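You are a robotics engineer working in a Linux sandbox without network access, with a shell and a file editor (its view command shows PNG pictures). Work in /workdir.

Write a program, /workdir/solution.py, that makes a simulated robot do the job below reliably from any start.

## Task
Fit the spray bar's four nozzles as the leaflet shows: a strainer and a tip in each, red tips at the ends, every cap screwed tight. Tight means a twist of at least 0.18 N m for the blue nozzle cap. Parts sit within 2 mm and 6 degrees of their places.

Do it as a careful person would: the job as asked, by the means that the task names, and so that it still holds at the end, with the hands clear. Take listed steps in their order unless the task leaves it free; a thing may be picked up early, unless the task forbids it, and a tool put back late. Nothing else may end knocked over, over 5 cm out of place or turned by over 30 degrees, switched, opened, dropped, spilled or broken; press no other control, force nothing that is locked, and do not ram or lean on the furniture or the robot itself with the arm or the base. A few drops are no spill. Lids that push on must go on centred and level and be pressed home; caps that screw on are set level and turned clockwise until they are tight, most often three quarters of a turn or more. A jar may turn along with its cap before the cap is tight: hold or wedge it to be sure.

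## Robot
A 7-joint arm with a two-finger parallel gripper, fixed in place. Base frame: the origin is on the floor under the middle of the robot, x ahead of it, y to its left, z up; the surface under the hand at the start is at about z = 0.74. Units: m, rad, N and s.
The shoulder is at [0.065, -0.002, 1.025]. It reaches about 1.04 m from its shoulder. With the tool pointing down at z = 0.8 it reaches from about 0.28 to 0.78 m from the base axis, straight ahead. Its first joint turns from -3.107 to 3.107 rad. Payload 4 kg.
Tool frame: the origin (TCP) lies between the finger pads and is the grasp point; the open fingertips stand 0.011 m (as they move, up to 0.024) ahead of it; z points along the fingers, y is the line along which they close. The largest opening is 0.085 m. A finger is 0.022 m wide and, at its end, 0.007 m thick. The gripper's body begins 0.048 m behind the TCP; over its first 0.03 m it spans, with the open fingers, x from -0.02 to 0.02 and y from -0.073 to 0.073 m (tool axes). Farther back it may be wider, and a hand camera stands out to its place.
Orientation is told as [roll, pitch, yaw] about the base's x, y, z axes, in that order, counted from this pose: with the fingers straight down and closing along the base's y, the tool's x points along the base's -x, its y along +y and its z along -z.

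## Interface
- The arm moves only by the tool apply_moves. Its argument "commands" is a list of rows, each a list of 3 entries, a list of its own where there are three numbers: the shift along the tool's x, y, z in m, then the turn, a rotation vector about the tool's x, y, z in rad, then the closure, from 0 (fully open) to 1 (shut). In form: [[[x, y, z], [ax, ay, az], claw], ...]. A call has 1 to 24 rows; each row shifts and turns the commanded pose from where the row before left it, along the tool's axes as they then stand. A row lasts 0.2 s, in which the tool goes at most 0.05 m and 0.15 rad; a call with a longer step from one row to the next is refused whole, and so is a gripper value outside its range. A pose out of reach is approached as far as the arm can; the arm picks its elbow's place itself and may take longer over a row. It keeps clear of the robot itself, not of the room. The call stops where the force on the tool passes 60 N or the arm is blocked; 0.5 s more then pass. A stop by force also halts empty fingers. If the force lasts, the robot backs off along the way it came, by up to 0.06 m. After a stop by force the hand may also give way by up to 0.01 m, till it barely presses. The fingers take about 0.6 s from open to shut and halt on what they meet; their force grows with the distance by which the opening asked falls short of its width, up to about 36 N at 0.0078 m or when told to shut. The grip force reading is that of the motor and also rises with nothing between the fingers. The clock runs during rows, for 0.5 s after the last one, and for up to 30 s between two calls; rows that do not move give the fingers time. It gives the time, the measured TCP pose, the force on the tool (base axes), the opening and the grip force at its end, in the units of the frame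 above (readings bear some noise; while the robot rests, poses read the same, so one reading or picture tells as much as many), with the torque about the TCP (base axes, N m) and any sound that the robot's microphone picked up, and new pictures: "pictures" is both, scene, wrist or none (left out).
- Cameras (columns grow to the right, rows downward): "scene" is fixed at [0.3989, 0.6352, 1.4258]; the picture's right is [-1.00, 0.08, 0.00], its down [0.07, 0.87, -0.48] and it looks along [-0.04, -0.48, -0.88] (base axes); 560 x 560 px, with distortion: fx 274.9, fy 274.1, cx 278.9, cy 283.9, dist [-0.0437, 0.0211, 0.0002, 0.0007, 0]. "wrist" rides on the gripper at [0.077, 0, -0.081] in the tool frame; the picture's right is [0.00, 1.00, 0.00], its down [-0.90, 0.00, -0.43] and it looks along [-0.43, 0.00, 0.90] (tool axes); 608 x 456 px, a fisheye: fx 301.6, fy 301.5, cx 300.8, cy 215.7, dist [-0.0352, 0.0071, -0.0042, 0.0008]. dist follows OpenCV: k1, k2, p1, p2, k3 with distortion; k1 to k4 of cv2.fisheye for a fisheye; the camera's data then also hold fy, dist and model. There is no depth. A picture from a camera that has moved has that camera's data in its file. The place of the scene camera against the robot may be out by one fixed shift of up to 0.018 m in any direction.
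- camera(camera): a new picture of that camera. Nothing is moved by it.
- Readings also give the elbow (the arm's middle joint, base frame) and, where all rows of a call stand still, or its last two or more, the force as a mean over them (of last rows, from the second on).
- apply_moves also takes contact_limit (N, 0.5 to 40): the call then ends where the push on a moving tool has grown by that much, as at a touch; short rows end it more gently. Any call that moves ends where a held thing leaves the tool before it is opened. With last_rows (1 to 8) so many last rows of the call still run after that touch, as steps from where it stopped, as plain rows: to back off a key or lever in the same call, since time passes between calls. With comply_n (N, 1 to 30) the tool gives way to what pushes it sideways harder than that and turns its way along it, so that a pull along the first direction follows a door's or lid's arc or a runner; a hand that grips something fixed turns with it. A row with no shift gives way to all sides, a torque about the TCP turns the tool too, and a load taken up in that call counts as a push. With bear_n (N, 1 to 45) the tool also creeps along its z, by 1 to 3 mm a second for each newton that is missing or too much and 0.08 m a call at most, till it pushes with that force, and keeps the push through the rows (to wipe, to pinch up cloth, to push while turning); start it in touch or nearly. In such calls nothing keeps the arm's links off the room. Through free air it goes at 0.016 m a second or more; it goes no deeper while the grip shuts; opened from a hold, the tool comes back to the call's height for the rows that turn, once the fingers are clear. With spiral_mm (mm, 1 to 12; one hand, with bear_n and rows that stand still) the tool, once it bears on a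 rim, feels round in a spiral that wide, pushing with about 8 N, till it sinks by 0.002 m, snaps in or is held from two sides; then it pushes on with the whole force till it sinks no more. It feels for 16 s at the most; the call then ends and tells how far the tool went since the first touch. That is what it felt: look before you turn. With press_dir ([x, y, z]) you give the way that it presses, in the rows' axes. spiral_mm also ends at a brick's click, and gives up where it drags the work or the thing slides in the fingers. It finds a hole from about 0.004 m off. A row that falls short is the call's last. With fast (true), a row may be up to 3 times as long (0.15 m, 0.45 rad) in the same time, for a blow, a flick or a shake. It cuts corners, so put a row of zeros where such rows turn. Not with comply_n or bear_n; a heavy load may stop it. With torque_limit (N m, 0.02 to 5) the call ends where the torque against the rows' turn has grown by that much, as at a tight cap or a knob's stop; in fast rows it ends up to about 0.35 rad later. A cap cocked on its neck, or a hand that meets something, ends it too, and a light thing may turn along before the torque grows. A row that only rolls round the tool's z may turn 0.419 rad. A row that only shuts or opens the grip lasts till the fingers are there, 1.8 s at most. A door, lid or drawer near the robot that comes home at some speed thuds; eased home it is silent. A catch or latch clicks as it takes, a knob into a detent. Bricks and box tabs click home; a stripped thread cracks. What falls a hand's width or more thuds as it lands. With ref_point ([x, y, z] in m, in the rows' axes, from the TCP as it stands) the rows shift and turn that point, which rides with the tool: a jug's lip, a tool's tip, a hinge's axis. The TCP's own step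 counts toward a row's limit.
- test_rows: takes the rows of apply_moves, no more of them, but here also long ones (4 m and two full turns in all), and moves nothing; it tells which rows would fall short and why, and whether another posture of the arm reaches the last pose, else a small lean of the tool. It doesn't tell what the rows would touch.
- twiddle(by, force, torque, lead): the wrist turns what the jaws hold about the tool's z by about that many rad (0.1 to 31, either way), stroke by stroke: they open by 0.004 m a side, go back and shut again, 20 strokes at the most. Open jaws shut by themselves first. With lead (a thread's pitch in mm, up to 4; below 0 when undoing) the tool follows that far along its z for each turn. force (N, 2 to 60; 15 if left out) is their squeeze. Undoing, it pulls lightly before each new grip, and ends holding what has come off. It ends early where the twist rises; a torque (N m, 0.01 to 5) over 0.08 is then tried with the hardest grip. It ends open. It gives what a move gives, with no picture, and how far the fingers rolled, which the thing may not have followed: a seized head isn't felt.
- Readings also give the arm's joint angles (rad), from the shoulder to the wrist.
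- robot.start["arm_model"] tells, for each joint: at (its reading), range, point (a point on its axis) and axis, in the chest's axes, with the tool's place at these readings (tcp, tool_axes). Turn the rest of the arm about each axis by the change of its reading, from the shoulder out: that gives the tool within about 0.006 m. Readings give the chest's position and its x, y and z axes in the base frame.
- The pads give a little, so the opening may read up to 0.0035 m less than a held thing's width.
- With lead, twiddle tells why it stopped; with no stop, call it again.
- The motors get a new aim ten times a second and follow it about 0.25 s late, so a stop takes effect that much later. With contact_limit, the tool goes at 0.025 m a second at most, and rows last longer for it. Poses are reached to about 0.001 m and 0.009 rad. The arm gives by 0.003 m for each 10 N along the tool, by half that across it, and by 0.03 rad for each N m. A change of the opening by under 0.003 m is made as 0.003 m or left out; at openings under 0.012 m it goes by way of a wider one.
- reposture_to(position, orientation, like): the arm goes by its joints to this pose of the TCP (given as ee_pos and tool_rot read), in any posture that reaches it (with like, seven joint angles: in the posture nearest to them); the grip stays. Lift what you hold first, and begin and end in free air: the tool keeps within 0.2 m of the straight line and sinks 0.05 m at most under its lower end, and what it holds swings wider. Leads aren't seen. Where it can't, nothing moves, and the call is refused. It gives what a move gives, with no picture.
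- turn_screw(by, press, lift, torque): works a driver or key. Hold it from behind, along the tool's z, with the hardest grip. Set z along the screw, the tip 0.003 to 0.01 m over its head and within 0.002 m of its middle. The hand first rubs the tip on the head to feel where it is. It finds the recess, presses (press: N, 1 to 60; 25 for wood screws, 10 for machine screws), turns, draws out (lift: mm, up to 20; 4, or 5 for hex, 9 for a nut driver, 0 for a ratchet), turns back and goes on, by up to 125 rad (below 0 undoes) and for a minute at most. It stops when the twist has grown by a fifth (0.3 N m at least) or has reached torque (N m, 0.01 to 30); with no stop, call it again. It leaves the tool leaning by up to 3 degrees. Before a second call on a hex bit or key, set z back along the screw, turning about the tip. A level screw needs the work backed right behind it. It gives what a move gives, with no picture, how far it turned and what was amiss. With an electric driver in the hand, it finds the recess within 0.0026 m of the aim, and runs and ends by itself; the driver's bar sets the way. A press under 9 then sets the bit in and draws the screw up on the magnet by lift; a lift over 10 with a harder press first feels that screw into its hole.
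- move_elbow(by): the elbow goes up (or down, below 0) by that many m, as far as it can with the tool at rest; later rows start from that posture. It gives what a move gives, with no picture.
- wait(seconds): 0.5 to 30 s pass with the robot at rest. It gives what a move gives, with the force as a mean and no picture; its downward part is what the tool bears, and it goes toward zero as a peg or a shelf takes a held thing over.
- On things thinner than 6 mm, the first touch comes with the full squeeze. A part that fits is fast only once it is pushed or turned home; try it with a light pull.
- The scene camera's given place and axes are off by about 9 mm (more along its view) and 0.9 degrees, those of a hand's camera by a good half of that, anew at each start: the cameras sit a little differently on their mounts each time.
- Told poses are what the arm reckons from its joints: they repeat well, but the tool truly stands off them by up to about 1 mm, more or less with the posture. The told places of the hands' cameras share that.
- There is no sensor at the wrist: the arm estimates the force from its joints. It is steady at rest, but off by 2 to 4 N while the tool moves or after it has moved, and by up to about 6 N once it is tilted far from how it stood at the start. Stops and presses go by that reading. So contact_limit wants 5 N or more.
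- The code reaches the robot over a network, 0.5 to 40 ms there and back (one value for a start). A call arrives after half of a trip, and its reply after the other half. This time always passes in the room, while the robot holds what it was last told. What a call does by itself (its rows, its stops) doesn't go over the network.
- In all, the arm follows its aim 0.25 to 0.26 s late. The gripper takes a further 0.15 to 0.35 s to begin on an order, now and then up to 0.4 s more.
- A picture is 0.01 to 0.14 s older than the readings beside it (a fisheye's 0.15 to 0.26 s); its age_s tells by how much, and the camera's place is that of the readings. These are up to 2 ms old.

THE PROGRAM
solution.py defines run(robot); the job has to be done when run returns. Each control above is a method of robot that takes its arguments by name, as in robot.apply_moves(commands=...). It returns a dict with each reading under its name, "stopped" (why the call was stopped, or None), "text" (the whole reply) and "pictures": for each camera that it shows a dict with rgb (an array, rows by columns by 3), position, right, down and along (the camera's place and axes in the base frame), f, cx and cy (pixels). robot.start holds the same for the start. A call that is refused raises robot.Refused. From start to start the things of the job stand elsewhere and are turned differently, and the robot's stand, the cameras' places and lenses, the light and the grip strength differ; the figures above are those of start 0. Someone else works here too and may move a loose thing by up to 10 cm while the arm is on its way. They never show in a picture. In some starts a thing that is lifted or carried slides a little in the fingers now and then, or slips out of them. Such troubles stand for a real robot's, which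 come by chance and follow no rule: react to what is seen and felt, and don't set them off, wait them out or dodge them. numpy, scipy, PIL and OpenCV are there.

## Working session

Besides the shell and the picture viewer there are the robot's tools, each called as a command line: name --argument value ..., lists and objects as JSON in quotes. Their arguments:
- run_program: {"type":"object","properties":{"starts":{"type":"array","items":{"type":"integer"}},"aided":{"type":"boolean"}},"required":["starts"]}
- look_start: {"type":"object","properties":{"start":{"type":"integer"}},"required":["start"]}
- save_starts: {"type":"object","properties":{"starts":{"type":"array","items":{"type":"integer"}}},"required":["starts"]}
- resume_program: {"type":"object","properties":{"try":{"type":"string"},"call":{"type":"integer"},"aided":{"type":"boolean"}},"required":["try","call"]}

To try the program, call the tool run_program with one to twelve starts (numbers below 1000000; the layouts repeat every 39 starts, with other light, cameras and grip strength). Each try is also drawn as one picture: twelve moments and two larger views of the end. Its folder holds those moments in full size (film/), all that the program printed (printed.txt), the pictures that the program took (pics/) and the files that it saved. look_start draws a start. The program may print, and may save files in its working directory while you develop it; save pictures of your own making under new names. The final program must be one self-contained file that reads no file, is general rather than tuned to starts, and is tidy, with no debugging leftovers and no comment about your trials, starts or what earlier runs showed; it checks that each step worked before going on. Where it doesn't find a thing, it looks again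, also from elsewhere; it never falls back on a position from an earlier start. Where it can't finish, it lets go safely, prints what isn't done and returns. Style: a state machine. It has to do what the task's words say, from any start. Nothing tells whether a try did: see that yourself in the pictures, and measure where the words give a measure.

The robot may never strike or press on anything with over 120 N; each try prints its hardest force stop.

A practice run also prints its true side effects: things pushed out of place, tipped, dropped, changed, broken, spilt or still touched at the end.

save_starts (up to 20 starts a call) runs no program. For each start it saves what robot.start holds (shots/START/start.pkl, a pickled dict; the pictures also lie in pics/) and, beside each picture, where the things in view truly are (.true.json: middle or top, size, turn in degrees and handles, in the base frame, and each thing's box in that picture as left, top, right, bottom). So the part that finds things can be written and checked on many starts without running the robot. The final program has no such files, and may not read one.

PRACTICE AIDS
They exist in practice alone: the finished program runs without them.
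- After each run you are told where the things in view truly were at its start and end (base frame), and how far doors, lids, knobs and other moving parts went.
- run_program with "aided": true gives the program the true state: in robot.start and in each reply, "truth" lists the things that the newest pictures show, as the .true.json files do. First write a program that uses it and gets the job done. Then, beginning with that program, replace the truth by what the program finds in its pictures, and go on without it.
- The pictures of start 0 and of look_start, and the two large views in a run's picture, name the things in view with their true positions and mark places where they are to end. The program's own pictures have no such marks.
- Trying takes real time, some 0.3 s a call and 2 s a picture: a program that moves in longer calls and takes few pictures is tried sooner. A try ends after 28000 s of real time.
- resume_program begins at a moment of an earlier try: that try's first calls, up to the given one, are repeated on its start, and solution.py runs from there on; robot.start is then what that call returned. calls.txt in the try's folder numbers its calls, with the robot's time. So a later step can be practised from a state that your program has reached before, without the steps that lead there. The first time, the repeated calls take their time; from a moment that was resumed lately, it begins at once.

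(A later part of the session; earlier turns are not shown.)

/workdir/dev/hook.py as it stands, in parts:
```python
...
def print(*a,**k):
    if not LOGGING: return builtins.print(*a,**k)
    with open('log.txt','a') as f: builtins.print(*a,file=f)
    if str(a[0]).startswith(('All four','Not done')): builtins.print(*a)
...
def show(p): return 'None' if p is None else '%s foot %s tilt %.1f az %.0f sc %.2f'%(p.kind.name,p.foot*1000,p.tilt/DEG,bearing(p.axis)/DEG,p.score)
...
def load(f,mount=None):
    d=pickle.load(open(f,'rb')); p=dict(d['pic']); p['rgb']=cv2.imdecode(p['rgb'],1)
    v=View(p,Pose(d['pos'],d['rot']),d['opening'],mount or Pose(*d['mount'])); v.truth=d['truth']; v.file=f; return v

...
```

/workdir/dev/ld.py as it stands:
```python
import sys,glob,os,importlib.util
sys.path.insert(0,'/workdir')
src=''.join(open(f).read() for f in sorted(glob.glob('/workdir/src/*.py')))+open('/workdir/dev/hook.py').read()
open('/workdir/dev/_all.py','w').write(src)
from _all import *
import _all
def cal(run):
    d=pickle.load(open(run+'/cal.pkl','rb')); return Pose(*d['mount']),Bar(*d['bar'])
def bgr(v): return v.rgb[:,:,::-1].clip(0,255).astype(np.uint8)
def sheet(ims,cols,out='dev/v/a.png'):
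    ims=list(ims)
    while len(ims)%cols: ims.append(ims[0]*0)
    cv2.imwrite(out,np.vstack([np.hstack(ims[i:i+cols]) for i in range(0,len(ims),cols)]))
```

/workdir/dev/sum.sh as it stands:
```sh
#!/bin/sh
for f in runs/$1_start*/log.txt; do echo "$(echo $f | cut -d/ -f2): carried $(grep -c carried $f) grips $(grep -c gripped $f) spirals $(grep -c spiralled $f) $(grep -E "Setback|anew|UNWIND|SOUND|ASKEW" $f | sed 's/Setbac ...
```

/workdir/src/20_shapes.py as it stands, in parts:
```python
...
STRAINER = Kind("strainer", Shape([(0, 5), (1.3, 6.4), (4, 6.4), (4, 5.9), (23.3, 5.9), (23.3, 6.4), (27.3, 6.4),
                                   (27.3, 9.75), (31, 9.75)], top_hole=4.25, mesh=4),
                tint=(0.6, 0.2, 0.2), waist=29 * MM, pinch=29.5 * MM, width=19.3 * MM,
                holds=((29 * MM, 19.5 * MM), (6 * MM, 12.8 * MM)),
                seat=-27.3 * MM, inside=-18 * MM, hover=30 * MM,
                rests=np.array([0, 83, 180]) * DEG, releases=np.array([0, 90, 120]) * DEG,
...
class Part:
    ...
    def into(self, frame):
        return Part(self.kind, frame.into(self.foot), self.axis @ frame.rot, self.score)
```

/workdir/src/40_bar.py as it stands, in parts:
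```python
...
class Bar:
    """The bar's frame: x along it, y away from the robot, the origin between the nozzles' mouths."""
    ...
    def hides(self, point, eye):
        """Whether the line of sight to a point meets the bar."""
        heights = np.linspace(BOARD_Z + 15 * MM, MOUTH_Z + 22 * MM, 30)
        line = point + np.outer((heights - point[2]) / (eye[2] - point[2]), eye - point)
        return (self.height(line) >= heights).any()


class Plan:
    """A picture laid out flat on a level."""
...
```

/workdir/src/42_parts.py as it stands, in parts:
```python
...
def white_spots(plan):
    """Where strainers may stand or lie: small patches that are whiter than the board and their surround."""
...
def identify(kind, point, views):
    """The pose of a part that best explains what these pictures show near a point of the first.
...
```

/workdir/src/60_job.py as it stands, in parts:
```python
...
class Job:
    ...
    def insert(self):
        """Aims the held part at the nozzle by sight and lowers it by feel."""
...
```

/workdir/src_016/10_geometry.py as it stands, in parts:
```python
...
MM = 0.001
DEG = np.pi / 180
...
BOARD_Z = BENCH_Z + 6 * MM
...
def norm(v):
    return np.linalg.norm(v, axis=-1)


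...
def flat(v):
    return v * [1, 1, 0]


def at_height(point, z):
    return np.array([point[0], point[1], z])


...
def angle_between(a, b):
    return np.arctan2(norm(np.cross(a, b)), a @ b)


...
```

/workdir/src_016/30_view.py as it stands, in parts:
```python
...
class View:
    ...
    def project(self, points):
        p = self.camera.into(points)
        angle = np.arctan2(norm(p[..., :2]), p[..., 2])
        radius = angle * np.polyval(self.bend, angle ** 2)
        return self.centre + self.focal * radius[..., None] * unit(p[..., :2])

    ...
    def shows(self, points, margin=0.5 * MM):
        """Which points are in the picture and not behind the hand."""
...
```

```bash
cd /workdir; dev/sum.sh 017; for s in 34 35 37 5 13 29; do echo "--- $s"; grep -E "CORRUPT|SKIPPED|not as it was|   rough|   stock|   top " runs/017_start$s/log.txt | cut -c1-170 | head -30; done
```

```text
017_start13: carried 19 grips 19 spirals 2  2 ASKEW;
017_start29: carried 21 grips 22 spirals 3  1 ASKEW; 1 The cap has slid in the fingers an; 2 no strainer is to be seen that the; 2 the held thing left the tool; the ;
017_start34: carried 20 grips 22 spirals 4  2 ASKEW; 3 the held thing left the tool; the ; 1 the strainer is not where it was;
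017_start35: carried 19 grips 23 spirals 0  1 ASKEW; 1 The cap has slid in the fingers an; 3 the held thing left the tool; the ; 1 the red tip is not in nozzle 4; 1 the red tip is not where it was;
017_start37: carried 5 grips 5 spirals 0  4 no strainer is to be seen that the; 1 the held thing left the tool; the ; 1 the strainer is not in nozzle 3;
017_start5: carried 20 grips 20 spirals 3  1 ASKEW; 1 the strainer is not where it was;
--- 34
CORRUPT 20 -35 3
Nozzle 3 is not as it was left.
Nozzle 3 is not as it was left.
   rough None
   rough (array([452.36, 439.55, 826.11]), np.float64(-45.451138546787284))
   top strainer foot [356.9  534.22 798.81] tilt 0.0 az -51 sc 0.93 [true-est [ 0.1  -0.22 -0.31] T0] [np.float64(0.57), np.float64(0.93)]
   top strainer foot [420.76 470.89 798.81] tilt 0.0 az -69 sc 0.96 [true-est [ 0.24  0.11 -0.31] T0] [np.float64(0.5), np.float64(0.96)]
   top nozzle foot [484.16 406.62 825.11] tilt 0.0 az 114 sc 0.98 [np.float64(0.98)]
   top nozzle foot [548.02 343.17 825.11] tilt 0.0 az 114 sc 0.98 [np.float64(0.98)]
   stock [452.46 438.72 826.11] -44.98984280847471 10
SKIPPED
Nozzle 2 is not as it was left.
   rough (array([452.64, 438.6 , 826.11]), np.float64(-44.685727077307234))
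   top cap foot [356.3  533.84 816.73] tilt 0.0 az 23 sc 0.92 [true-est [-0.3   0.16 -0.13] T0] [np.float64(0.33), np.float64(0.26), np.float64(0.27), np.float64(0.92)]
   top strainer foot [420.25 470.77 798.82] tilt 0.0 az -71 sc 0.93 [true-est [-0.25  0.23 -0.32] T0] [np.float64(0.55), np.float64(0.93), np.float64(0.09)]
   top yellow tip foot [483.81 407.37 823.81] tilt 0.0 az -67 sc 0.95 [true-est [ 0.19 -0.37 -0.31] T0] [np.float64(0.86), np.float64(0.48), np.float64(0.95)]
   top red tip foot [548.03 343.68 823.81] tilt 0.0 az 42 sc 0.94 [true-est [-0.03  0.32 -0.31] T0] [np.float64(0.83), np.float64(0.53), np.float64(0.94)]
   stock [452.1  438.91 826.11] -44.764364757612356 4
CORRUPT -50 -20 -4
Nozzle 3 is not as it was left.
   rough (array([452.69, 438.06, 826.11]), np.float64(-44.43764312732031))
   top cap foot [356.52 534.02 816.32] tilt 0.0 az 52 sc 0.90 [true-est [-0.52 -0.02  0.28] T0] [np.float64(0.31), np.float64(0.29), np.float64(0.27), np.float64(0.9)]
   top cap foot [420.06 470.4  816.33] tilt 0.0 az -148 sc 0.67 [true-est [-0.06  0.6   0.27] T0] [np.float64(0.33), np.float64(0.25), np.float64(0.19), np.float64(0.67)]
   top yellow tip foot [484.   406.97 823.81] tilt 0.0 az 177 sc 0.95 [true-est [-0.    0.03 -0.31] T0] [np.float64(0.82), np.float64(0.52), np.float64(0.95)]
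   top red tip foot [548.05 343.7  823.81] tilt 0.0 az 32 sc 0.94 [true-est [-0.05  0.3  -0.31] T0] [np.float64(0.85), np.float64(0.5), np.float64(0.94)]
   stock [452.16 438.77 826.11] -44.81768786658895 2
--- 35
CORRUPT 20 -35 3
Nozzle 3 is not as it was left.
   rough None
   rough (array([455.32, 375.69, 827.1 ]), np.float64(-46.79927572413408))
   top strainer foot [362.18 472.34 799.8 ] tilt 0.0 az -10 sc 0.89 [true-est [ 0.82 -0.34 -1.3 ] T0] [np.float64(0.61), np.float64(0.89)]
   top strainer foot [423.7  407.18 799.8 ] tilt 0.0 az -36 sc 0.90 [true-est [ 1.3  -0.18 -1.3 ] T0] [np.float64(0.6), np.float64(0.9)]
   top nozzle foot [486.2  342.46 826.09] tilt 0.0 az 169 sc 0.93 [np.float64(0.93)]
   top nozzle foot [548.63 277.72 826.09] tilt 0.0 az -162 sc 0.95 [np.float64(0.95)]
   stock [455.18 374.92 827.1 ] -46.22791798980755 10
SKIPPED
Nozzle 2 is not as it was left.
   rough None
   rough (array([457.28, 375.42, 827.1 ]), np.float64(-46.834898998595044))
   top cap foot [362.18 472.46 817.93] tilt 0.0 az -158 sc 0.79 [true-est [ 0.82 -0.46 -1.33] T0] [np.float64(0.31), np.float64(0.2), np.float64(0.24), np.float64(0.79)]
   top strainer foot [424.05 407.11 799.8 ] tilt 0.0 az -20 sc 0.88 [true-est [ 0.95 -0.11 -1.3 ] T0] [np.float64(0.62), np.float64(0.88), np.float64(0.06)]
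   top yellow tip foot [486.19 342.91 824.8 ] tilt 0.0 az -10 sc 0.92 [true-est [ 0.81  0.09 -1.3 ] T0] [np.float64(0.77), np.float64(0.49), np.float64(0.92)]
   top red tip foot [548.38 276.66 824.8 ] tilt 0.0 az -88 sc 0.92 [true-est [ 0.62 -0.66 -1.3 ] T0] [np.float64(0.77), np.float64(0.46), np.float64(0.92)]
   stock [455.2  374.78 827.1 ] -46.44053396237728 4
CORRUPT -50 -20 -4
Nozzle 3 is not as it was left.
   rough (array([455.41, 372.52, 827.1 ]), np.float64(-45.85218253775851))
   top cap foot [361.86 472.27 817.95] tilt 0.0 az 104 sc 0.79 [true-est [ 1.14 -0.27 -1.35] T0] [np.float64(0.29), np.float64(0.19), np.float64(0.25), np.float64(0.79)]
   top cap foot [424.04 407.14 818.14] tilt 0.0 az -69 sc 0.56 [true-est [ 0.96 -0.14 -1.54] T0] [np.float64(0.32), np.float64(0.16), np.float64(0.14), np.float64(0.56)]
   top yellow tip foot [485.9  342.92 824.8 ] tilt 0.0 az 154 sc 0.92 [true-est [ 1.1  -0.92 -1.3 ] T0] [np.float64(0.76), np.float64(0.44), np.float64(0.92)]
   top red tip foot [548.15 276.64 824.8 ] tilt 0.0 az 103 sc 0.95 [true-est [ 0.85 -0.64 -1.3 ] T0] [np.float64(0.79), np.float64(0.44), np.float64(0.95)]
   stock [454.99 374.74 827.1 ] -46.402336637819836 2
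--- 37
CORRUPT 20 -35 3
Nozzle 3 is not as it was left.
Nozzle 3 is not as it was left.
   rough None
   rough (array([485.08, 367.9 , 826.7 ]), np.float64(-53.30024522304055))
   top strainer foot [403.63 475.45 799.41] tilt 0.0 az -164 sc 0.95 [true-est [ 0.37 -0.45 -0.91] T0] [np.float64(0.54), np.float64(0.95)]
   top strainer foot [458.32 403.67 799.41] tilt 0.0 az -163 sc 0.91 [true-est [ 0.68 -0.67 -0.91] T0] [np.float64(0.6), np.float64(0.91)]
   top nozzle foot [512.63 332.12 825.7 ] tilt 0.0 az -77 sc 0.95 [np.float64(0.95)]
   top nozzle foot [566.59 260.19 825.7 ] tilt 0.0 az -93 sc 0.94 [np.float64(0.94)]
   stock [485.29 367.86 826.7 ] -52.874058594365884 10
--- 5
CORRUPT 20 -35 3
Nozzle 3 is not as it was left.
   rough None
   rough (array([496.53, 391.74, 826.43]), np.float64(-44.8496177219284))
   top strainer foot [400.21 485.55 799.13] tilt 0.0 az 135 sc 0.94 [true-est [ 0.79 -0.55 -0.63] T0] [np.float64(0.58), np.float64(0.94)]
   top strainer foot [463.92 422.29 799.13] tilt 0.0 az 120 sc 0.95 [true-est [ 0.08 -0.29 -0.63] T0] [np.float64(0.56), np.float64(0.95)]
   top nozzle foot [528.47 359.28 825.43] tilt 0.0 az -57 sc 0.96 [np.float64(0.96)]
   top nozzle foot [592.6  296.51 825.42] tilt 0.0 az -63 sc 0.95 [np.float64(0.95)]
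   stock [496.3  390.9  826.43] -44.4967771328851 10
SKIPPED
Nozzle 2 is not as it was left.
   rough None
   rough (array([498.07, 391.67, 826.43]), np.float64(-44.615051090156086))
   top cap foot [399.84 485.39 817.2 ] tilt 0.0 az -47 sc 0.89 [true-est [ 0.16 -0.39 -0.6 ] T0] [np.float64(0.32), np.float64(0.23), np.float64(0.13), np.float64(0.89)]
   top strainer foot [463.81 422.56 799.13] tilt 0.0 az 115 sc 0.95 [true-est [ 0.19 -0.56 -0.63] T0] [np.float64(0.57), np.float64(0.95), np.float64(0.06)]
   top yellow tip foot [528.96 359.74 824.13] tilt 0.0 az 174 sc 0.94 [true-est [ 0.04  0.26 -0.63] T0] [np.float64(0.8), np.float64(0.54), np.float64(0.94)]
   top red tip foot [592.69 296.27 824.13] tilt 0.0 az 9 sc 0.94 [true-est [ 0.31 -1.27 -0.63] T0] [np.float64(0.84), np.float64(0.51), np.float64(0.94)]
   stock [496.32 390.99 826.43] -44.440069749559875 4
CORRUPT -50 -20 -4
Nozzle 3 is not as it was left.
   rough (array([497.23, 389.62, 826.43]), np.float64(-43.90213497567856))
   top cap foot [399.89 485.72 817.69] tilt 0.0 az 5 sc 0.85 [true-est [ 1.11 -0.72 -1.09] T0] [np.float64(0.32), np.float64(0.25), np.float64(0.2), np.float64(0.85)]
   top cap foot [464.1  422.69 816.84] tilt 0.0 az -125 sc 0.66 [true-est [ 0.9  -0.69 -0.24] T0] [np.float64(0.32), np.float64(0.22), np.float64(0.15), np.float64(0.66)]
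   top yellow tip foot [528.87 360.42 824.13] tilt 0.0 az -11 sc 0.93 [true-est [ 0.13 -0.42 -0.63] T0] [np.float64(0.79), np.float64(0.44), np.float64(0.93)]
   top red tip foot [592.87 296.03 824.13] tilt 0.0 az 67 sc 0.92 [true-est [ 0.13 -0.03 -0.63] T0] [np.float64(0.82), np.float64(0.53), np.float64(0.92)]
   stock [496.43 391.22 826.43] -44.50762422556281 2
--- 13
CORRUPT 20 -35 3
Nozzle 3 is not as it was left.
   rough None
   rough (array([498.04, 461.49, 827.51]), np.float64(-44.2481300440395))
   top strainer foot [402.37 553.86 800.21] tilt 0.0 az 126 sc 0.92 [true-est [-0.37  1.14 -1.71] T0] [np.float64(0.59), np.float64(0.92)]
   top strainer foot [466.95 492.01 800.21] tilt 0.0 az 150 sc 0.88 [true-est [-0.95  0.99 -1.71] T0] [np.float64(0.62), np.float64(0.88)]
   top nozzle foot [531.87 429.27 826.51] tilt 0.0 az -62 sc 0.97 [np.float64(0.97)]
   top nozzle foot [596.57 367.26 826.51] tilt 0.0 az -86 sc 0.97 [np.float64(0.97)]
   stock [499.44 460.6  827.51] -43.85531404584911 10
SKIPPED
Nozzle 2 is not as it was left.
   rough None
   rough (array([500.92, 461.27, 827.51]), np.float64(-43.97170103138187))
   top cap foot [402.87 554.05 818.33] tilt 0.0 az -45 sc 0.86 [true-est [-0.87  1.95 -1.73] T0] [np.float64(0.33), np.float64(0.25), np.float64(0.17), np.float64(0.86)]
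   top strainer foot [466.76 491.55 800.21] tilt 0.0 az 43 sc 0.92 [true-est [-0.76  1.45 -1.71] T0] [np.float64(0.58), np.float64(0.92), np.float64(0.07)]
   top yellow tip foot [532.21 429.08 825.21] tilt 0.0 az 24 sc 0.92 [true-est [-0.21  1.92 -1.71] T0] [np.float64(0.83), np.float64(0.58), np.float64(0.92)]
   top red tip foot [597.31 367.46 825.21] tilt 0.0 az -116 sc 0.92 [true-est [-0.31  1.54 -1.71] T0] [np.float64(0.85), np.float64(0.44), np.float64(0.92)]
   stock [499.79 460.53 827.51] -43.821358645274294 4
CORRUPT -50 -20 -4
Nozzle 3 is not as it was left.
   rough (array([500.4 , 459.49, 827.51]), np.float64(-43.22705413573141))
   top cap foot [402.71 554.48 818.34] tilt 0.0 az 27 sc 0.85 [true-est [-0.71  1.52 -1.74] T0] [np.float64(0.31), np.float64(0.26), np.float64(0.19), np.float64(0.85)]
   top cap foot [467.42 491.94 818.81] tilt 0.0 az -167 sc 0.67 [true-est [-0.42  1.06 -2.21] T0] [np.float64(0.34), np.float64(0.2), np.float64(0.15), np.float64(0.67)]
   top yellow tip foot [532.5  429.16 825.21] tilt 0.0 az -140 sc 0.94 [true-est [-0.5   1.84 -1.71] T0] [np.float64(0.84), np.float64(0.55), np.float64(0.94)]
   top red tip foot [597.41 367.47 825.21] tilt 0.0 az 66 sc 0.95 [true-est [-0.41  1.53 -1.71] T0] [np.float64(0.85), np.float64(0.46), np.float64(0.95)]
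   stock [500.01 460.76 827.51] -43.846147846498 2
--- 29
CORRUPT 20 -35 3
Nozzle 3 is not as it was left.
Nozzle 3 is not as it was left.
   rough None
   rough (array([453.58, 345.07, 826.27]), np.float64(-46.499547037977635))
   top strainer foot [360.83 441.49 798.97] tilt 0.0 az 1 sc 0.85 [true-est [-0.83  0.51 -0.47] T0] [np.float64(0.64), np.float64(0.85)]
   top strainer foot [423.29 375.83 798.97] tilt 0.0 az -2 sc 0.84 [true-est [-0.29  0.17 -0.47] T0] [np.float64(0.65), np.float64(0.84)]
   top nozzle foot [485.3  311.14 825.27] tilt 0.0 az 166 sc 0.97 [np.float64(0.97)]
   top nozzle foot [547.43 246.25 825.27] tilt 0.0 az 150 sc 0.96 [np.float64(0.96)]
   stock [454.21 343.68 826.27] -46.29583217234255 10
SKIPPED
Nozzle 2 is not as it was left.
   rough None
   rough (array([454.06, 341.75, 826.27]), np.float64(-45.294099530622155))
   top cap foot [360.7  441.24 816.55] tilt 0.0 az 99 sc 0.88 [true-est [-0.7   0.76  0.05] T0] [np.float64(0.29), np.float64(0.19), np.float64(0.2), np.float64(0.88)]
   top strainer foot [423.42 376.56 798.97] tilt 0.0 az -57 sc 0.75 [true-est [-0.42  0.44 -0.47] T0] [np.float64(0.69), np.float64(0.75), np.float64(0.08)]
   top yellow tip foot [485.55 311.19 823.97] tilt 0.0 az 82 sc 0.89 [true-est [ 0.45  0.81 -0.47] T0] [np.float64(0.81), np.float64(0.55), np.float64(0.89)]
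   top red tip foot [547.38 246.23 823.97] tilt 0.0 az 128 sc 0.92 [true-est [-0.38  0.77 -0.47] T0] [np.float64(0.84), np.float64(0.53), np.float64(0.92)]
   stock [454.26 343.81 826.27] -46.25061184142837 4
CORRUPT -50 -20 -4
Nozzle 3 is not as it was left.
   rough (array([455.5 , 343.49, 826.27]), np.float64(-45.27130900731707))
   top cap foot [360.66 441.49 816.19] tilt 0.0 az -99 sc 0.86 [true-est [0.34 0.51 0.41] T0] [np.float64(0.3), np.float64(0.19), np.float64(0.26), np.float64(0.86)]
   top cap foot [423.23 376.37 816.47] tilt 0.0 az -125 sc 0.67 [true-est [-0.23  0.63  0.13] T0] [np.float64(0.3), np.float64(0.16), np.float64(0.2), np.float64(0.67)]
   top yellow tip foot [486.41 312.72 823.97] tilt 0.0 az 89 sc 0.85 [true-est [-0.41  0.28 -0.47] T0] [np.float64(0.79), np.float64(0.44), np.float64(0.85)]
   top red tip foot [548.42 247.99 823.97] tilt 0.0 az 164 sc 0.91 [true-est [-0.42  0.01 -0.47] T0] [np.float64(0.79), np.float64(0.36), np.float64(0.91)]
   stock [454.68 344.64 826.27] -45.862253746460176 2
```

```bash
cd /workdir; grep -n "" runs/017_start37/log.txt | sed -n '48,175p' | cut -c1-210
```

```text
48:   measured strainer foot [267.03 596.25 746.81] tilt 0.0 az -0 sc 0.93 [true-est [-0.03 -0.25 -1.31] T0]
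49:   grasp twist -6 lean 0 h 29.5 shift 0.0 spare 14 room 18.1 w 19.3  land None
50:== 173s c106 v27 strainer2 pick
51:   hover strainer foot [267.12 596.78 746.81] tilt 0.0 az 48 sc 0.89 [true-est [-0.12 -0.78 -1.31] T0] [0.09 0.53 0.  ]
52:   gripped strainer foot [-0.44 -0.8  49.19] tilt 179.8 az 135 sc 0.89 0.0195 42.9
53:== 187s c115 v28 strainer2 gauge
54:   held v29 [-0.38 -0.13  0.  ] 0.83 free [-1.34 -0.18  1.28] [0.33 1.26] 0.84 ('true', array([-0.3 ,  0.38,  0.31]), 2)
55:== 187s c116 v29 strainer2 insert
56:   carried 0.042 0.055 [0.667, 0.63, 0.131, 1.702, -0.101, 0.815, 0.049]
57:   held v30 [ 1.61 -0.05  0.  ] 0.56 free [ 0.15 -0.13  1.95] [-2.12  0.8 ] 0.65 ('true', array([0.69, 0.39, 2.61]), 0)
58:   slide [1.24 0.   0.49] 2.6109848910480395 0.6490438541803364 0.8492851275894695
59:   target nozzle foot [499.79 296.79 825.7 ] tilt 0.0 az 128 sc 0.17 [ 1.33  0.4  -0.  ]
60:Nozzle 3 is not as it was left.
61:Setback: the arm was stopped: stopped in row 8: the held thing left the tool; the commanded pose is now the measured one
62:== 199s c123 v30 strainer2 recover
63:== 202s c126 v30 strainer2 check
64:   seated strainer foot [499.53 297.7  799.4 ] tilt 0.0 az 58 sc 0.05 [  1.07   1.3  -27.3 ] bare 0.08119905576126657
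65:   seated strainer foot [497.97 295.68 799.4 ] tilt 0.0 az -132 sc 0.13 [ -0.49  -0.72 -27.3 ] bare 0.11657940452616174
66:Setback: the strainer is not in nozzle 3
67:== 208s c132 v32 strainer2 recover
68:== 211s c135 v32 strainer2 search
69:== 211s c135 v32 strainer2 inspect
70:   measured strainer foot [332.6  552.97 746.56] tilt 0.0 az -0 sc 0.93 [true-est [ 0.4   0.03 -1.06] T0]
71:   grasp twist 46 lean 0 h 29.5 shift 0.0 spare 14 room 15.3 w 19.3  land None
72:== 220s c141 v34 strainer2 pick
73:   hover strainer foot [332.63 553.33 746.56] tilt 0.0 az 93 sc 0.90 [true-est [ 0.37 -0.33 -1.06] T0] [0.03 0.35 0.  ]
74:   gripped strainer foot [ 0.14 -0.04 49.24] tilt 179.8 az 104 sc 0.90 0.0195 42.6
75:== 235s c150 v35 strainer2 gauge
76:   held v36 [-0.28 -0.03 -0.  ] 0.76 free [-0.7   0.04  0.51] [ 0.51 -4.89] 0.81 ('true', array([-0.41,  0.3 ,  0.06]), 1)
77:== 235s c151 v36 strainer2 insert
78:   carried 0.042 0.055 [0.654, 0.627, 0.115, 1.71, -0.093, 0.808, 0.042]
79:   held v37 [-0.1  -0.03  0.  ] 0.60 free [-1.97 -0.17  2.47] [-0.92  0.2 ] 0.69 ('true', array([0.17, 0.63, 0.76]), 1)
80:   slide [-1.5  -0.    1.88] 5.21570389750861 0.6877364161797731 0.8098243186898239
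81:   target nozzle foot [498.27 295.04 825.7 ] tilt 0.0 az -150 sc 0.16 [-0.19 -1.35 -0.  ]
82:Nozzle 3 is not as it was left.
83:   landed [ 0.4 -0.5 -0.1] stopped in row 14: the force on the tool changed b
84:== 258s c161 v37 strainer2 take_stock
85:   rough None
86:   rough (array([485.08, 367.9 , 826.7 ]), np.float64(-53.30024522304055))
87:   top strainer foot [403.63 475.45 799.41] tilt 0.0 az -164 sc 0.95 [true-est [ 0.37 -0.45 -0.91] T0] [np.float64(0.54), np.float64(0.95)]
88:   top strainer foot [458.32 403.67 799.41] tilt 0.0 az -163 sc 0.91 [true-est [ 0.68 -0.67 -0.91] T0] [np.float64(0.6), np.float64(0.91)]
89:   top nozzle foot [512.63 332.12 825.7 ] tilt 0.0 az -77 sc 0.95 [np.float64(0.95)]
90:   top nozzle foot [566.59 260.19 825.7 ] tilt 0.0 az -93 sc 0.94 [np.float64(0.94)]
91:   stock [485.29 367.86 826.7 ] -52.874058594365884 10
92:== 282s c183 v43 strainer2 search
93:== 282s c183 v43 strainer2 inspect
94:== 288s c187 v44 strainer2 search
95:== 288s c187 v44 strainer2 inspect
96:== 296s c191 v45 strainer2 search
97:== 296s c191 v45 strainer2 inspect
98:   measured strainer foot [333.52 553.05 746.55] tilt 0.0 az -0 sc 0.93 [true-est [ 0.48 -0.05 -1.05] T0]
99:   grasp twist 46 lean 0 h 29.5 shift 0.0 spare 14 room 15.3 w 19.3  land None
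100:== 306s c197 v47 strainer2 pick
101:   hover strainer foot [333.34 553.57 746.56] tilt 0.0 az 106 sc 0.89 [true-est [ 0.66 -0.57 -1.06] T0] [-0.18  0.53  0.  ]
102:   gripped strainer foot [-0.28  0.13 49.04] tilt 179.7 az 27 sc 0.89 0.0195 43.1
103:== 322s c208 v48 strainer2 gauge
104:   held v49 [-0.77 -0.18  0.  ] 0.78 free [-2.02 -0.16  1.56] [-0.08  1.58] 0.83 ('true', array([-0.72,  0.65,  0.05]), 1)
105:== 322s c209 v49 strainer2 insert
106:   carried 0.042 0.075 [0.621, 0.646, -0.009, 1.674, 0.007, 0.812, -0.063]
107:   held v50 [ 0.02 -0.03  0.  ] 0.61 free [-0.58 -0.05  0.79] [-0.21  0.36] 0.61 ('true', array([-0.04,  0.01,  0.45]), 1)
108:   slide [ 0.99  0.   -1.16] 0.7097119898238398 0.6060971352872091 0.840747202578596
109:   target nozzle foot [512.75 332.06 825.7 ] tilt 0.0 az -108 sc 0.78 [ 0.3   0.08 -0.  ]
110:   aimed [0.64 0.11 2.95]
111:   lowered [  0.18   0.09 -25.55] stopped in row 18: the force on the tool changed by as much as was asked; the commanded pose now lies on the row's line, as far along as the tool got [0.7, 0.5, 0.5]
112:== 338s c217 v50 strainer2 check
113:   seated strainer foot [512.45 331.92 799.4 ] tilt 0.0 az 30 sc 0.84 [true-est [ 0.55  0.08 -0.9 ] T0] [ -0.3   -0.14 -27.3 ] bare 0.4571597861348529
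114:== 340s c219 v51 strainer2 next_step
115:== 340s c219 v51 strainer3 search
116:== 340s c219 v51 strainer3 inspect
117:== 347s c223 v52 strainer3 search
118:== 347s c223 v52 strainer3 inspect
119:== 356s c227 v53 strainer3 search
120:== 356s c227 v53 strainer3 inspect
121:== 363s c231 v54 strainer3 search
122:== 363s c231 v54 strainer3 inspect
123:== 370s c235 v55 strainer3 search
124:== 370s c235 v55 strainer3 inspect
125:== 377s c239 v56 strainer3 search
126:== 406s c254 v61 strainer3 inspect
127:== 415s c258 v62 strainer3 search
128:== 415s c258 v62 strainer3 inspect
129:== 422s c262 v63 strainer3 search
130:== 422s c262 v63 strainer3 inspect
131:== 429s c266 v64 strainer3 search
132:== 433s c269 v65 strainer3 inspect
133:== 441s c273 v66 strainer3 search
134:== 456s c282 v69 strainer3 inspect
135:== 464s c286 v70 strainer3 search
136:== 464s c286 v70 strainer3 inspect
137:== 473s c290 v71 strainer3 search
138:== 484s c296 v73 strainer3 inspect
139:== 491s c300 v74 strainer3 search
140:== 491s c300 v74 strainer3 inspect
141:== 500s c304 v75 strainer3 search
142:== 500s c304 v75 strainer3 inspect
143:== 509s c308 v76 strainer3 search
144:== 509s c308 v76 strainer3 inspect
145:== 517s c312 v77 strainer3 search
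146:   elbow [0.663, 0.358, 0.674, 1.754, -0.33, 0.859, 0.288]
147:== 552s c331 v83 strainer3 inspect
148:== 559s c335 v84 strainer3 search
149:== 591s c355 v90 strainer3 inspect
150:== 599s c359 v91 strainer3 search
151:== 599s c359 v91 strainer3 inspect
152:== 605s c363 v92 strainer3 search
153:== 619s c372 v95 strainer3 inspect
154:== 626s c376 v96 strainer3 search
155:== 626s c376 v96 strainer3 inspect
156:== 634s c380 v97 strainer3 search
157:== 639s c383 v98 strainer3 inspect
158:== 648s c387 v99 strainer3 search
159:== 652s c390 v100 strainer3 inspect
160:== 659s c394 v101 strainer3 search
161:== 659s c394 v101 strainer3 inspect
162:== 666s c398 v102 strainer3 search
163:== 666s c398 v102 strainer3 inspect
164:== 675s c402 v103 strainer3 search
165:== 675s c402 v103 strainer3 inspect
166:== 682s c406 v104 strainer3 search
167:== 682s c406 v104 strainer3 inspect
168:== 691s c411 v105 strainer3 search
169:== 709s c420 v108 strainer3 inspect
170:== 717s c424 v109 strainer3 search
171:== 728s c431 v111 strainer3 inspect
172:== 738s c435 v112 strainer3 search
173:== 738s c435 v112 strainer3 inspect
174:== 745s c439 v113 strainer3 search
175:== 745s c439 v113 strainer3 inspect
```

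```bash
cd /workdir; cat > dev/t37.py <<'E'
import sys,time,re; sys.path.insert(0,'dev')
from t_fix import *
run=sys.argv[1]; true=np.array(eval(sys.argv[2])); lo,hi=int(sys.argv[3]),int(sys.argv[4])
bar=Bar(np.array(eval(sys.argv[5]))*MM,float(sys.argv[6])*DEG)
print(bar.frame.into(true)*1000)
ims=[]
for f in sorted(glob.glob(f'runs/{run}/v*.pkl'))[lo:hi]:
    v=load(f)
    if not v.shows(true[None])[0] or angle_between(v.eye-true,Z)>55*DEG: continue
    plan=Plan(v,at_height(v.eye,BOARD_Z+12*MM),1.2*(v.eye[2]-BOARD_Z))
    pts=[p for p in white_spots(plan) if norm(flat(p-true))<.03]
    t=v.truth; t=(t['things'] if isinstance(t,dict) else t) or []
    print(f[-17:-4],'ang %.0f d %.0f'%(angle_between(v.eye-true,Z)/DEG,norm(v.eye-true)*1e3),'hid',bar.hides(true,v.eye),[((p*1e3).round().tolist(),bar.hides(p,v.eye),show(identify(STRAINER,p,[v]))) for p in pts],[(x['tilt']) for x in t if norm(np.array(x['centre'])-true)<.005])
    c=v.project(true).astype(int); c=np.clip(c,50,[558,406]); im=cv2.resize(bgr(v)[c[1]-50:c[1]+50,c[0]-50:c[0]+50],None,fx=3,fy=3,interpolation=cv2.INTER_CUBIC); cv2.putText(im,f[-17:-4],(5,20),0,.6,(0,0,255),2); ims.append(im)
sheet(ims[:18],6)
E
python dev/t37.py 017_start37 '[.367,.442,.758]' 31 112 '[485.29,367.86,826.7]' -52.87
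```

```text
[-130.51  -49.56  -68.7 ]
37/v032_check ang 36 d 326 hid False [([367.0, 455.0, 758.0], np.False_, 'strainer foot [354.99 433.29 747.15] tilt 73.2 az 60 sc 0.70')] [65]
/v033_inspect ang 26 d 263 hid False [] [65]
/v034_inspect ang 18 d 247 hid False [([394.0, 438.0, 758.0], np.True_, 'strainer foot [420.44 428.82 748.77] tilt 87.1 az 119 sc 0.40'), ([369.0, 446.0, 758.0], np.False_, 'strainer foot [365.44 439.85 777.33] tilt 174.4 az 161 sc 0.55')] [65]
t37/v035_pick ang 51 d 249 hid False [([373.0, 436.0, 758.0], np.False_, 'strainer foot [363.97 418.63 749.93] tilt 74.5 az 64 sc 0.56')] [65]
7/v037_insert ang 43 d 322 hid False [([363.0, 454.0, 758.0], np.False_, 'strainer foot [349.47 430.98 750.  ] tilt 82.7 az 65 sc 0.51')] [65]
38_take_stock ang 19 d 457 hid False [([360.0, 431.0, 758.0], np.False_, 'strainer foot [355.32 429.23 749.73] tilt 82.6 az 59 sc 0.65'), ([369.0, 452.0, 758.0], np.False_, 'strainer foot [355.91 429.25 749.68] tilt 81.9 az 60 sc 0.62')] [65]
39_take_stock ang 13 d 443 hid False [([359.0, 431.0, 758.0], np.False_, 'strainer foot [357.32 430.8  745.9 ] tilt 75.8 az 56 sc 0.62')] [65]
40_take_stock ang 10 d 268 hid False [([379.0, 456.0, 758.0], np.False_, 'strainer foot [393.23 454.77 744.51] tilt 80.8 az -163 sc 0.41')] [65]
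41_take_stock ang 20 d 280 hid False [([359.0, 431.0, 758.0], np.False_, 'strainer foot [355.11 427.23 754.47] tilt 89.3 az 61 sc 0.46'), ([368.0, 451.0, 758.0], np.False_, 'strainer foot [355.06 427.13 754.09] tilt 89.1 az 62 sc 0.48'), ([374.0, 469.0, 758.0], np.False_, 'strainer foot [366.95 472.72 772.57] tilt 177.6 az 16 sc 0.50')] [65]
42_take_stock ang 34 d 317 hid False [([366.0, 454.0, 758.0], np.False_, 'strainer foot [352.41 431.97 747.16] tilt 80.4 az 62 sc 0.63')] [65]
43_take_stock ang 45 d 375 hid False [([360.0, 430.0, 758.0], np.False_, 'strainer foot [353.08 432.99 748.94] tilt 76.0 az 61 sc 0.68'), ([364.0, 456.0, 758.0], np.False_, 'strainer foot [353.09 433.   748.85] tilt 76.1 az 61 sc 0.68')] [65]
/v044_inspect ang 43 d 306 hid False [([367.0, 459.0, 758.0], np.False_, 'strainer foot [356.8  433.85 747.75] tilt 69.2 az 58 sc 0.77')] [65]
/v045_inspect ang 2 d 226 hid False [([359.0, 431.0, 758.0], np.False_, 'strainer foot [371.58 442.1  777.32] tilt 178.9 az 126 sc 0.40')] [65]
/v046_inspect ang 26 d 262 hid False [([372.0, 444.0, 758.0], np.False_, 'strainer foot [350.74 427.67 756.99] tilt 95.3 az 39 sc 0.41')] [65]
/v047_inspect ang 18 d 246 hid False [([369.0, 446.0, 758.0], np.False_, 'strainer foot [365.59 439.79 777.26] tilt 175.0 az 155 sc 0.51')] [65]
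t37/v048_pick ang 50 d 249 hid False [([373.0, 437.0, 758.0], np.False_, 'strainer foot [363.88 416.63 754.64] tilt 85.9 az 63 sc 0.43')] [65]
7/v050_insert ang 43 d 321 hid False [([363.0, 451.0, 758.0], np.False_, 'strainer foot [352.32 432.05 744.45] tilt 67.6 az 61 sc 0.62')] [65]
37/v051_check ang 46 d 306 hid True [([361.0, 452.0, 758.0], np.True_, 'strainer foot [381.38 444.81 747.85] tilt 13.1 az 39 sc 0.49')] [65]
/v053_inspect ang 35 d 279 hid False [([391.0, 424.0, 758.0], np.False_, 'strainer foot [373.51 454.46 754.12] tilt 86.4 az -42 sc 0.48'), ([373.0, 445.0, 758.0], np.False_, 'strainer foot [361.37 429.66 750.33] tilt 73.2 az 57 sc 0.72'), ([358.0, 468.0, 758.0], np.False_, 'strainer foot [357.85 481.68 753.36] tilt 80.1 az -40 sc 0.46')] [65]
/v054_inspect ang 0 d 226 hid False [] [65]
/v056_inspect ang 41 d 305 hid False [([367.0, 459.0, 758.0], np.False_, 'strainer foot [356.96 433.7  748.07] tilt 70.8 az 58 sc 0.70')] [65]
7/v057_search ang 25 d 354 hid False [] [65]
7/v059_search ang 52 d 529 hid False [([361.0, 430.0, 758.0], np.False_, 'strainer foot [352.65 440.42 743.97] tilt 64.6 az 62 sc 0.75'), ([364.0, 462.0, 758.0], np.False_, 'strainer foot [352.88 439.74 744.46] tilt 63.7 az 65 sc 0.75')] [65]
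7/v061_search ang 50 d 499 hid True [([390.0, 450.0, 758.0], np.True_, 'strainer foot [349.25 447.98 745.92] tilt 82.2 az -0 sc 0.63'), ([358.0, 457.0, 758.0], np.True_, 'strainer foot [355.9  449.76 752.09] tilt 82.5 az -9 sc 0.62')] [65]
/v063_inspect ang 28 d 259 hid False [([366.0, 450.0, 758.0], np.False_, 'strainer foot [375.31 447.88 746.03] tilt 11.0 az 38 sc 0.49')] [65]
/v066_inspect ang 39 d 294 hid False [([368.0, 459.0, 758.0], np.False_, 'strainer foot [356.89 433.91 747.6 ] tilt 70.4 az 57 sc 0.72')] [65]
7/v067_search ang 24 d 353 hid False [] [65]
7/v073_search ang 50 d 500 hid True [([391.0, 451.0, 758.0], np.True_, 'strainer foot [349.7  451.38 745.79] tilt 82.6 az -6 sc 0.60')] [65]
/v074_inspect ang 42 d 307 hid False [([363.0, 455.0, 758.0], np.False_, 'strainer foot [351.31 431.95 748.49] tilt 80.1 az 64 sc 0.58')] [65]
/v077_inspect ang 35 d 284 hid False [] [65]
7/v078_search ang 24 d 354 hid False [] [65]
7/v081_search ang 52 d 528 hid False [([362.0, 430.0, 758.0], np.False_, 'strainer foot [356.09 436.34 748.11] tilt 67.7 az 57 sc 0.73'), ([365.0, 462.0, 758.0], np.False_, 'strainer foot [355.6  437.22 747.24] tilt 67.4 az 58 sc 0.74')] [65]
7/v082_search ang 50 d 499 hid True [([391.0, 450.0, 758.0], np.True_, 'strainer foot [349.69 452.89 745.51] tilt 81.5 az -9 sc 0.61'), ([358.0, 458.0, 758.0], np.True_, 'strainer foot [359.59 453.82 753.41] tilt 80.7 az -17 sc 0.60')] [65]
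7/v083_search ang 54 d 546 hid False [] [65]
/v084_inspect ang 38 d 295 hid False [([366.0, 457.0, 758.0], np.False_, 'strainer foot [355.31 433.66 747.45] tilt 71.0 az 58 sc 0.69')] [65]
7/v085_search ang 25 d 353 hid False [] [65]
7/v087_search ang 50 d 500 hid True [([391.0, 451.0, 758.0], np.True_, 'strainer foot [350.14 452.3  745.78] tilt 82.3 az -8 sc 0.62')] [65]
7/v089_search ang 53 d 529 hid False [([361.0, 430.0, 758.0], np.False_, 'strainer foot [353.83 438.71 745.85] tilt 66.6 az 59 sc 0.78'), ([364.0, 462.0, 758.0], np.False_, 'strainer foot [354.64 437.24 747.29] tilt 67.8 az 58 sc 0.77')] [65]
7/v090_search ang 54 d 545 hid False [] [65]
/v091_inspect ang 22 d 254 hid False [] [65]
/v092_inspect ang 46 d 342 hid False [([366.0, 460.0, 758.0], np.False_, 'strainer foot [356.7  434.58 747.69] tilt 69.0 az 58 sc 0.72')] [65]
7/v093_search ang 24 d 353 hid False [] [65]
7/v094_search ang 52 d 527 hid False [([361.0, 430.0, 758.0], np.False_, 'strainer foot [352.95 440.91 743.92] tilt 64.8 az 61 sc 0.80'), ([365.0, 462.0, 758.0], np.False_, 'strainer foot [355.09 437.8  746.62] tilt 66.3 az 58 sc 0.76')] [65]
7/v095_search ang 50 d 499 hid True [([391.0, 451.0, 758.0], np.True_, 'strainer foot [393.73 442.03 743.16] tilt 18.6 az -32 sc 0.61')] [65]
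/v096_inspect ang 49 d 350 hid False [([361.0, 430.0, 758.0], np.False_, 'strainer foot [351.17 434.14 745.71] tilt 74.6 az 65 sc 0.64'), ([362.0, 456.0, 758.0], np.True_, 'strainer foot [388.46 455.82 749.51] tilt 78.4 az -173 sc 0.57')] [65]
7/v100_search ang 29 d 369 hid False [([367.0, 443.0, 758.0], np.False_, 'strainer foot [377.56 410.85 754.51] tilt 88.9 az 123 sc 0.51'), ([367.0, 472.0, 758.0], np.True_, 'strainer foot [371.4  474.14 764.22] tilt 107.8 az -85 sc 0.49')] [65]
/v103_inspect ang 44 d 313 hid False [([376.0, 443.0, 758.0], np.False_, 'strainer foot [362.79 428.98 749.43] tilt 74.2 az 55 sc 0.71')] [65]
/v104_inspect ang 16 d 243 hid False [([370.0, 453.0, 758.0], np.False_, 'strainer foot [356.02 431.38 743.28] tilt 79.1 az 59 sc 0.70')] [65]
7/v107_search ang 50 d 500 hid True [([390.0, 452.0, 758.0], np.True_, 'strainer foot [391.03 443.41 743.79] tilt 23.3 az -30 sc 0.70')] [65]
7/v108_search ang 29 d 370 hid False [([367.0, 443.0, 758.0], np.False_, 'strainer foot [388.21 420.93 752.94] tilt 83.9 az 116 sc 0.57'), ([367.0, 472.0, 758.0], np.True_, 'strainer foot [370.64 474.94 764.5 ] tilt 106.1 az -83 sc 0.50')] [65]
7/v110_search ang 29 d 369 hid False [([367.0, 443.0, 758.0], np.False_, 'strainer foot [385.6  420.37 750.85] tilt 81.1 az 146 sc 0.50'), ([368.0, 471.0, 758.0], np.True_, 'strainer foot [372.29 461.06 750.26] tilt 76.8 az -100 sc 0.45')] [65]
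```

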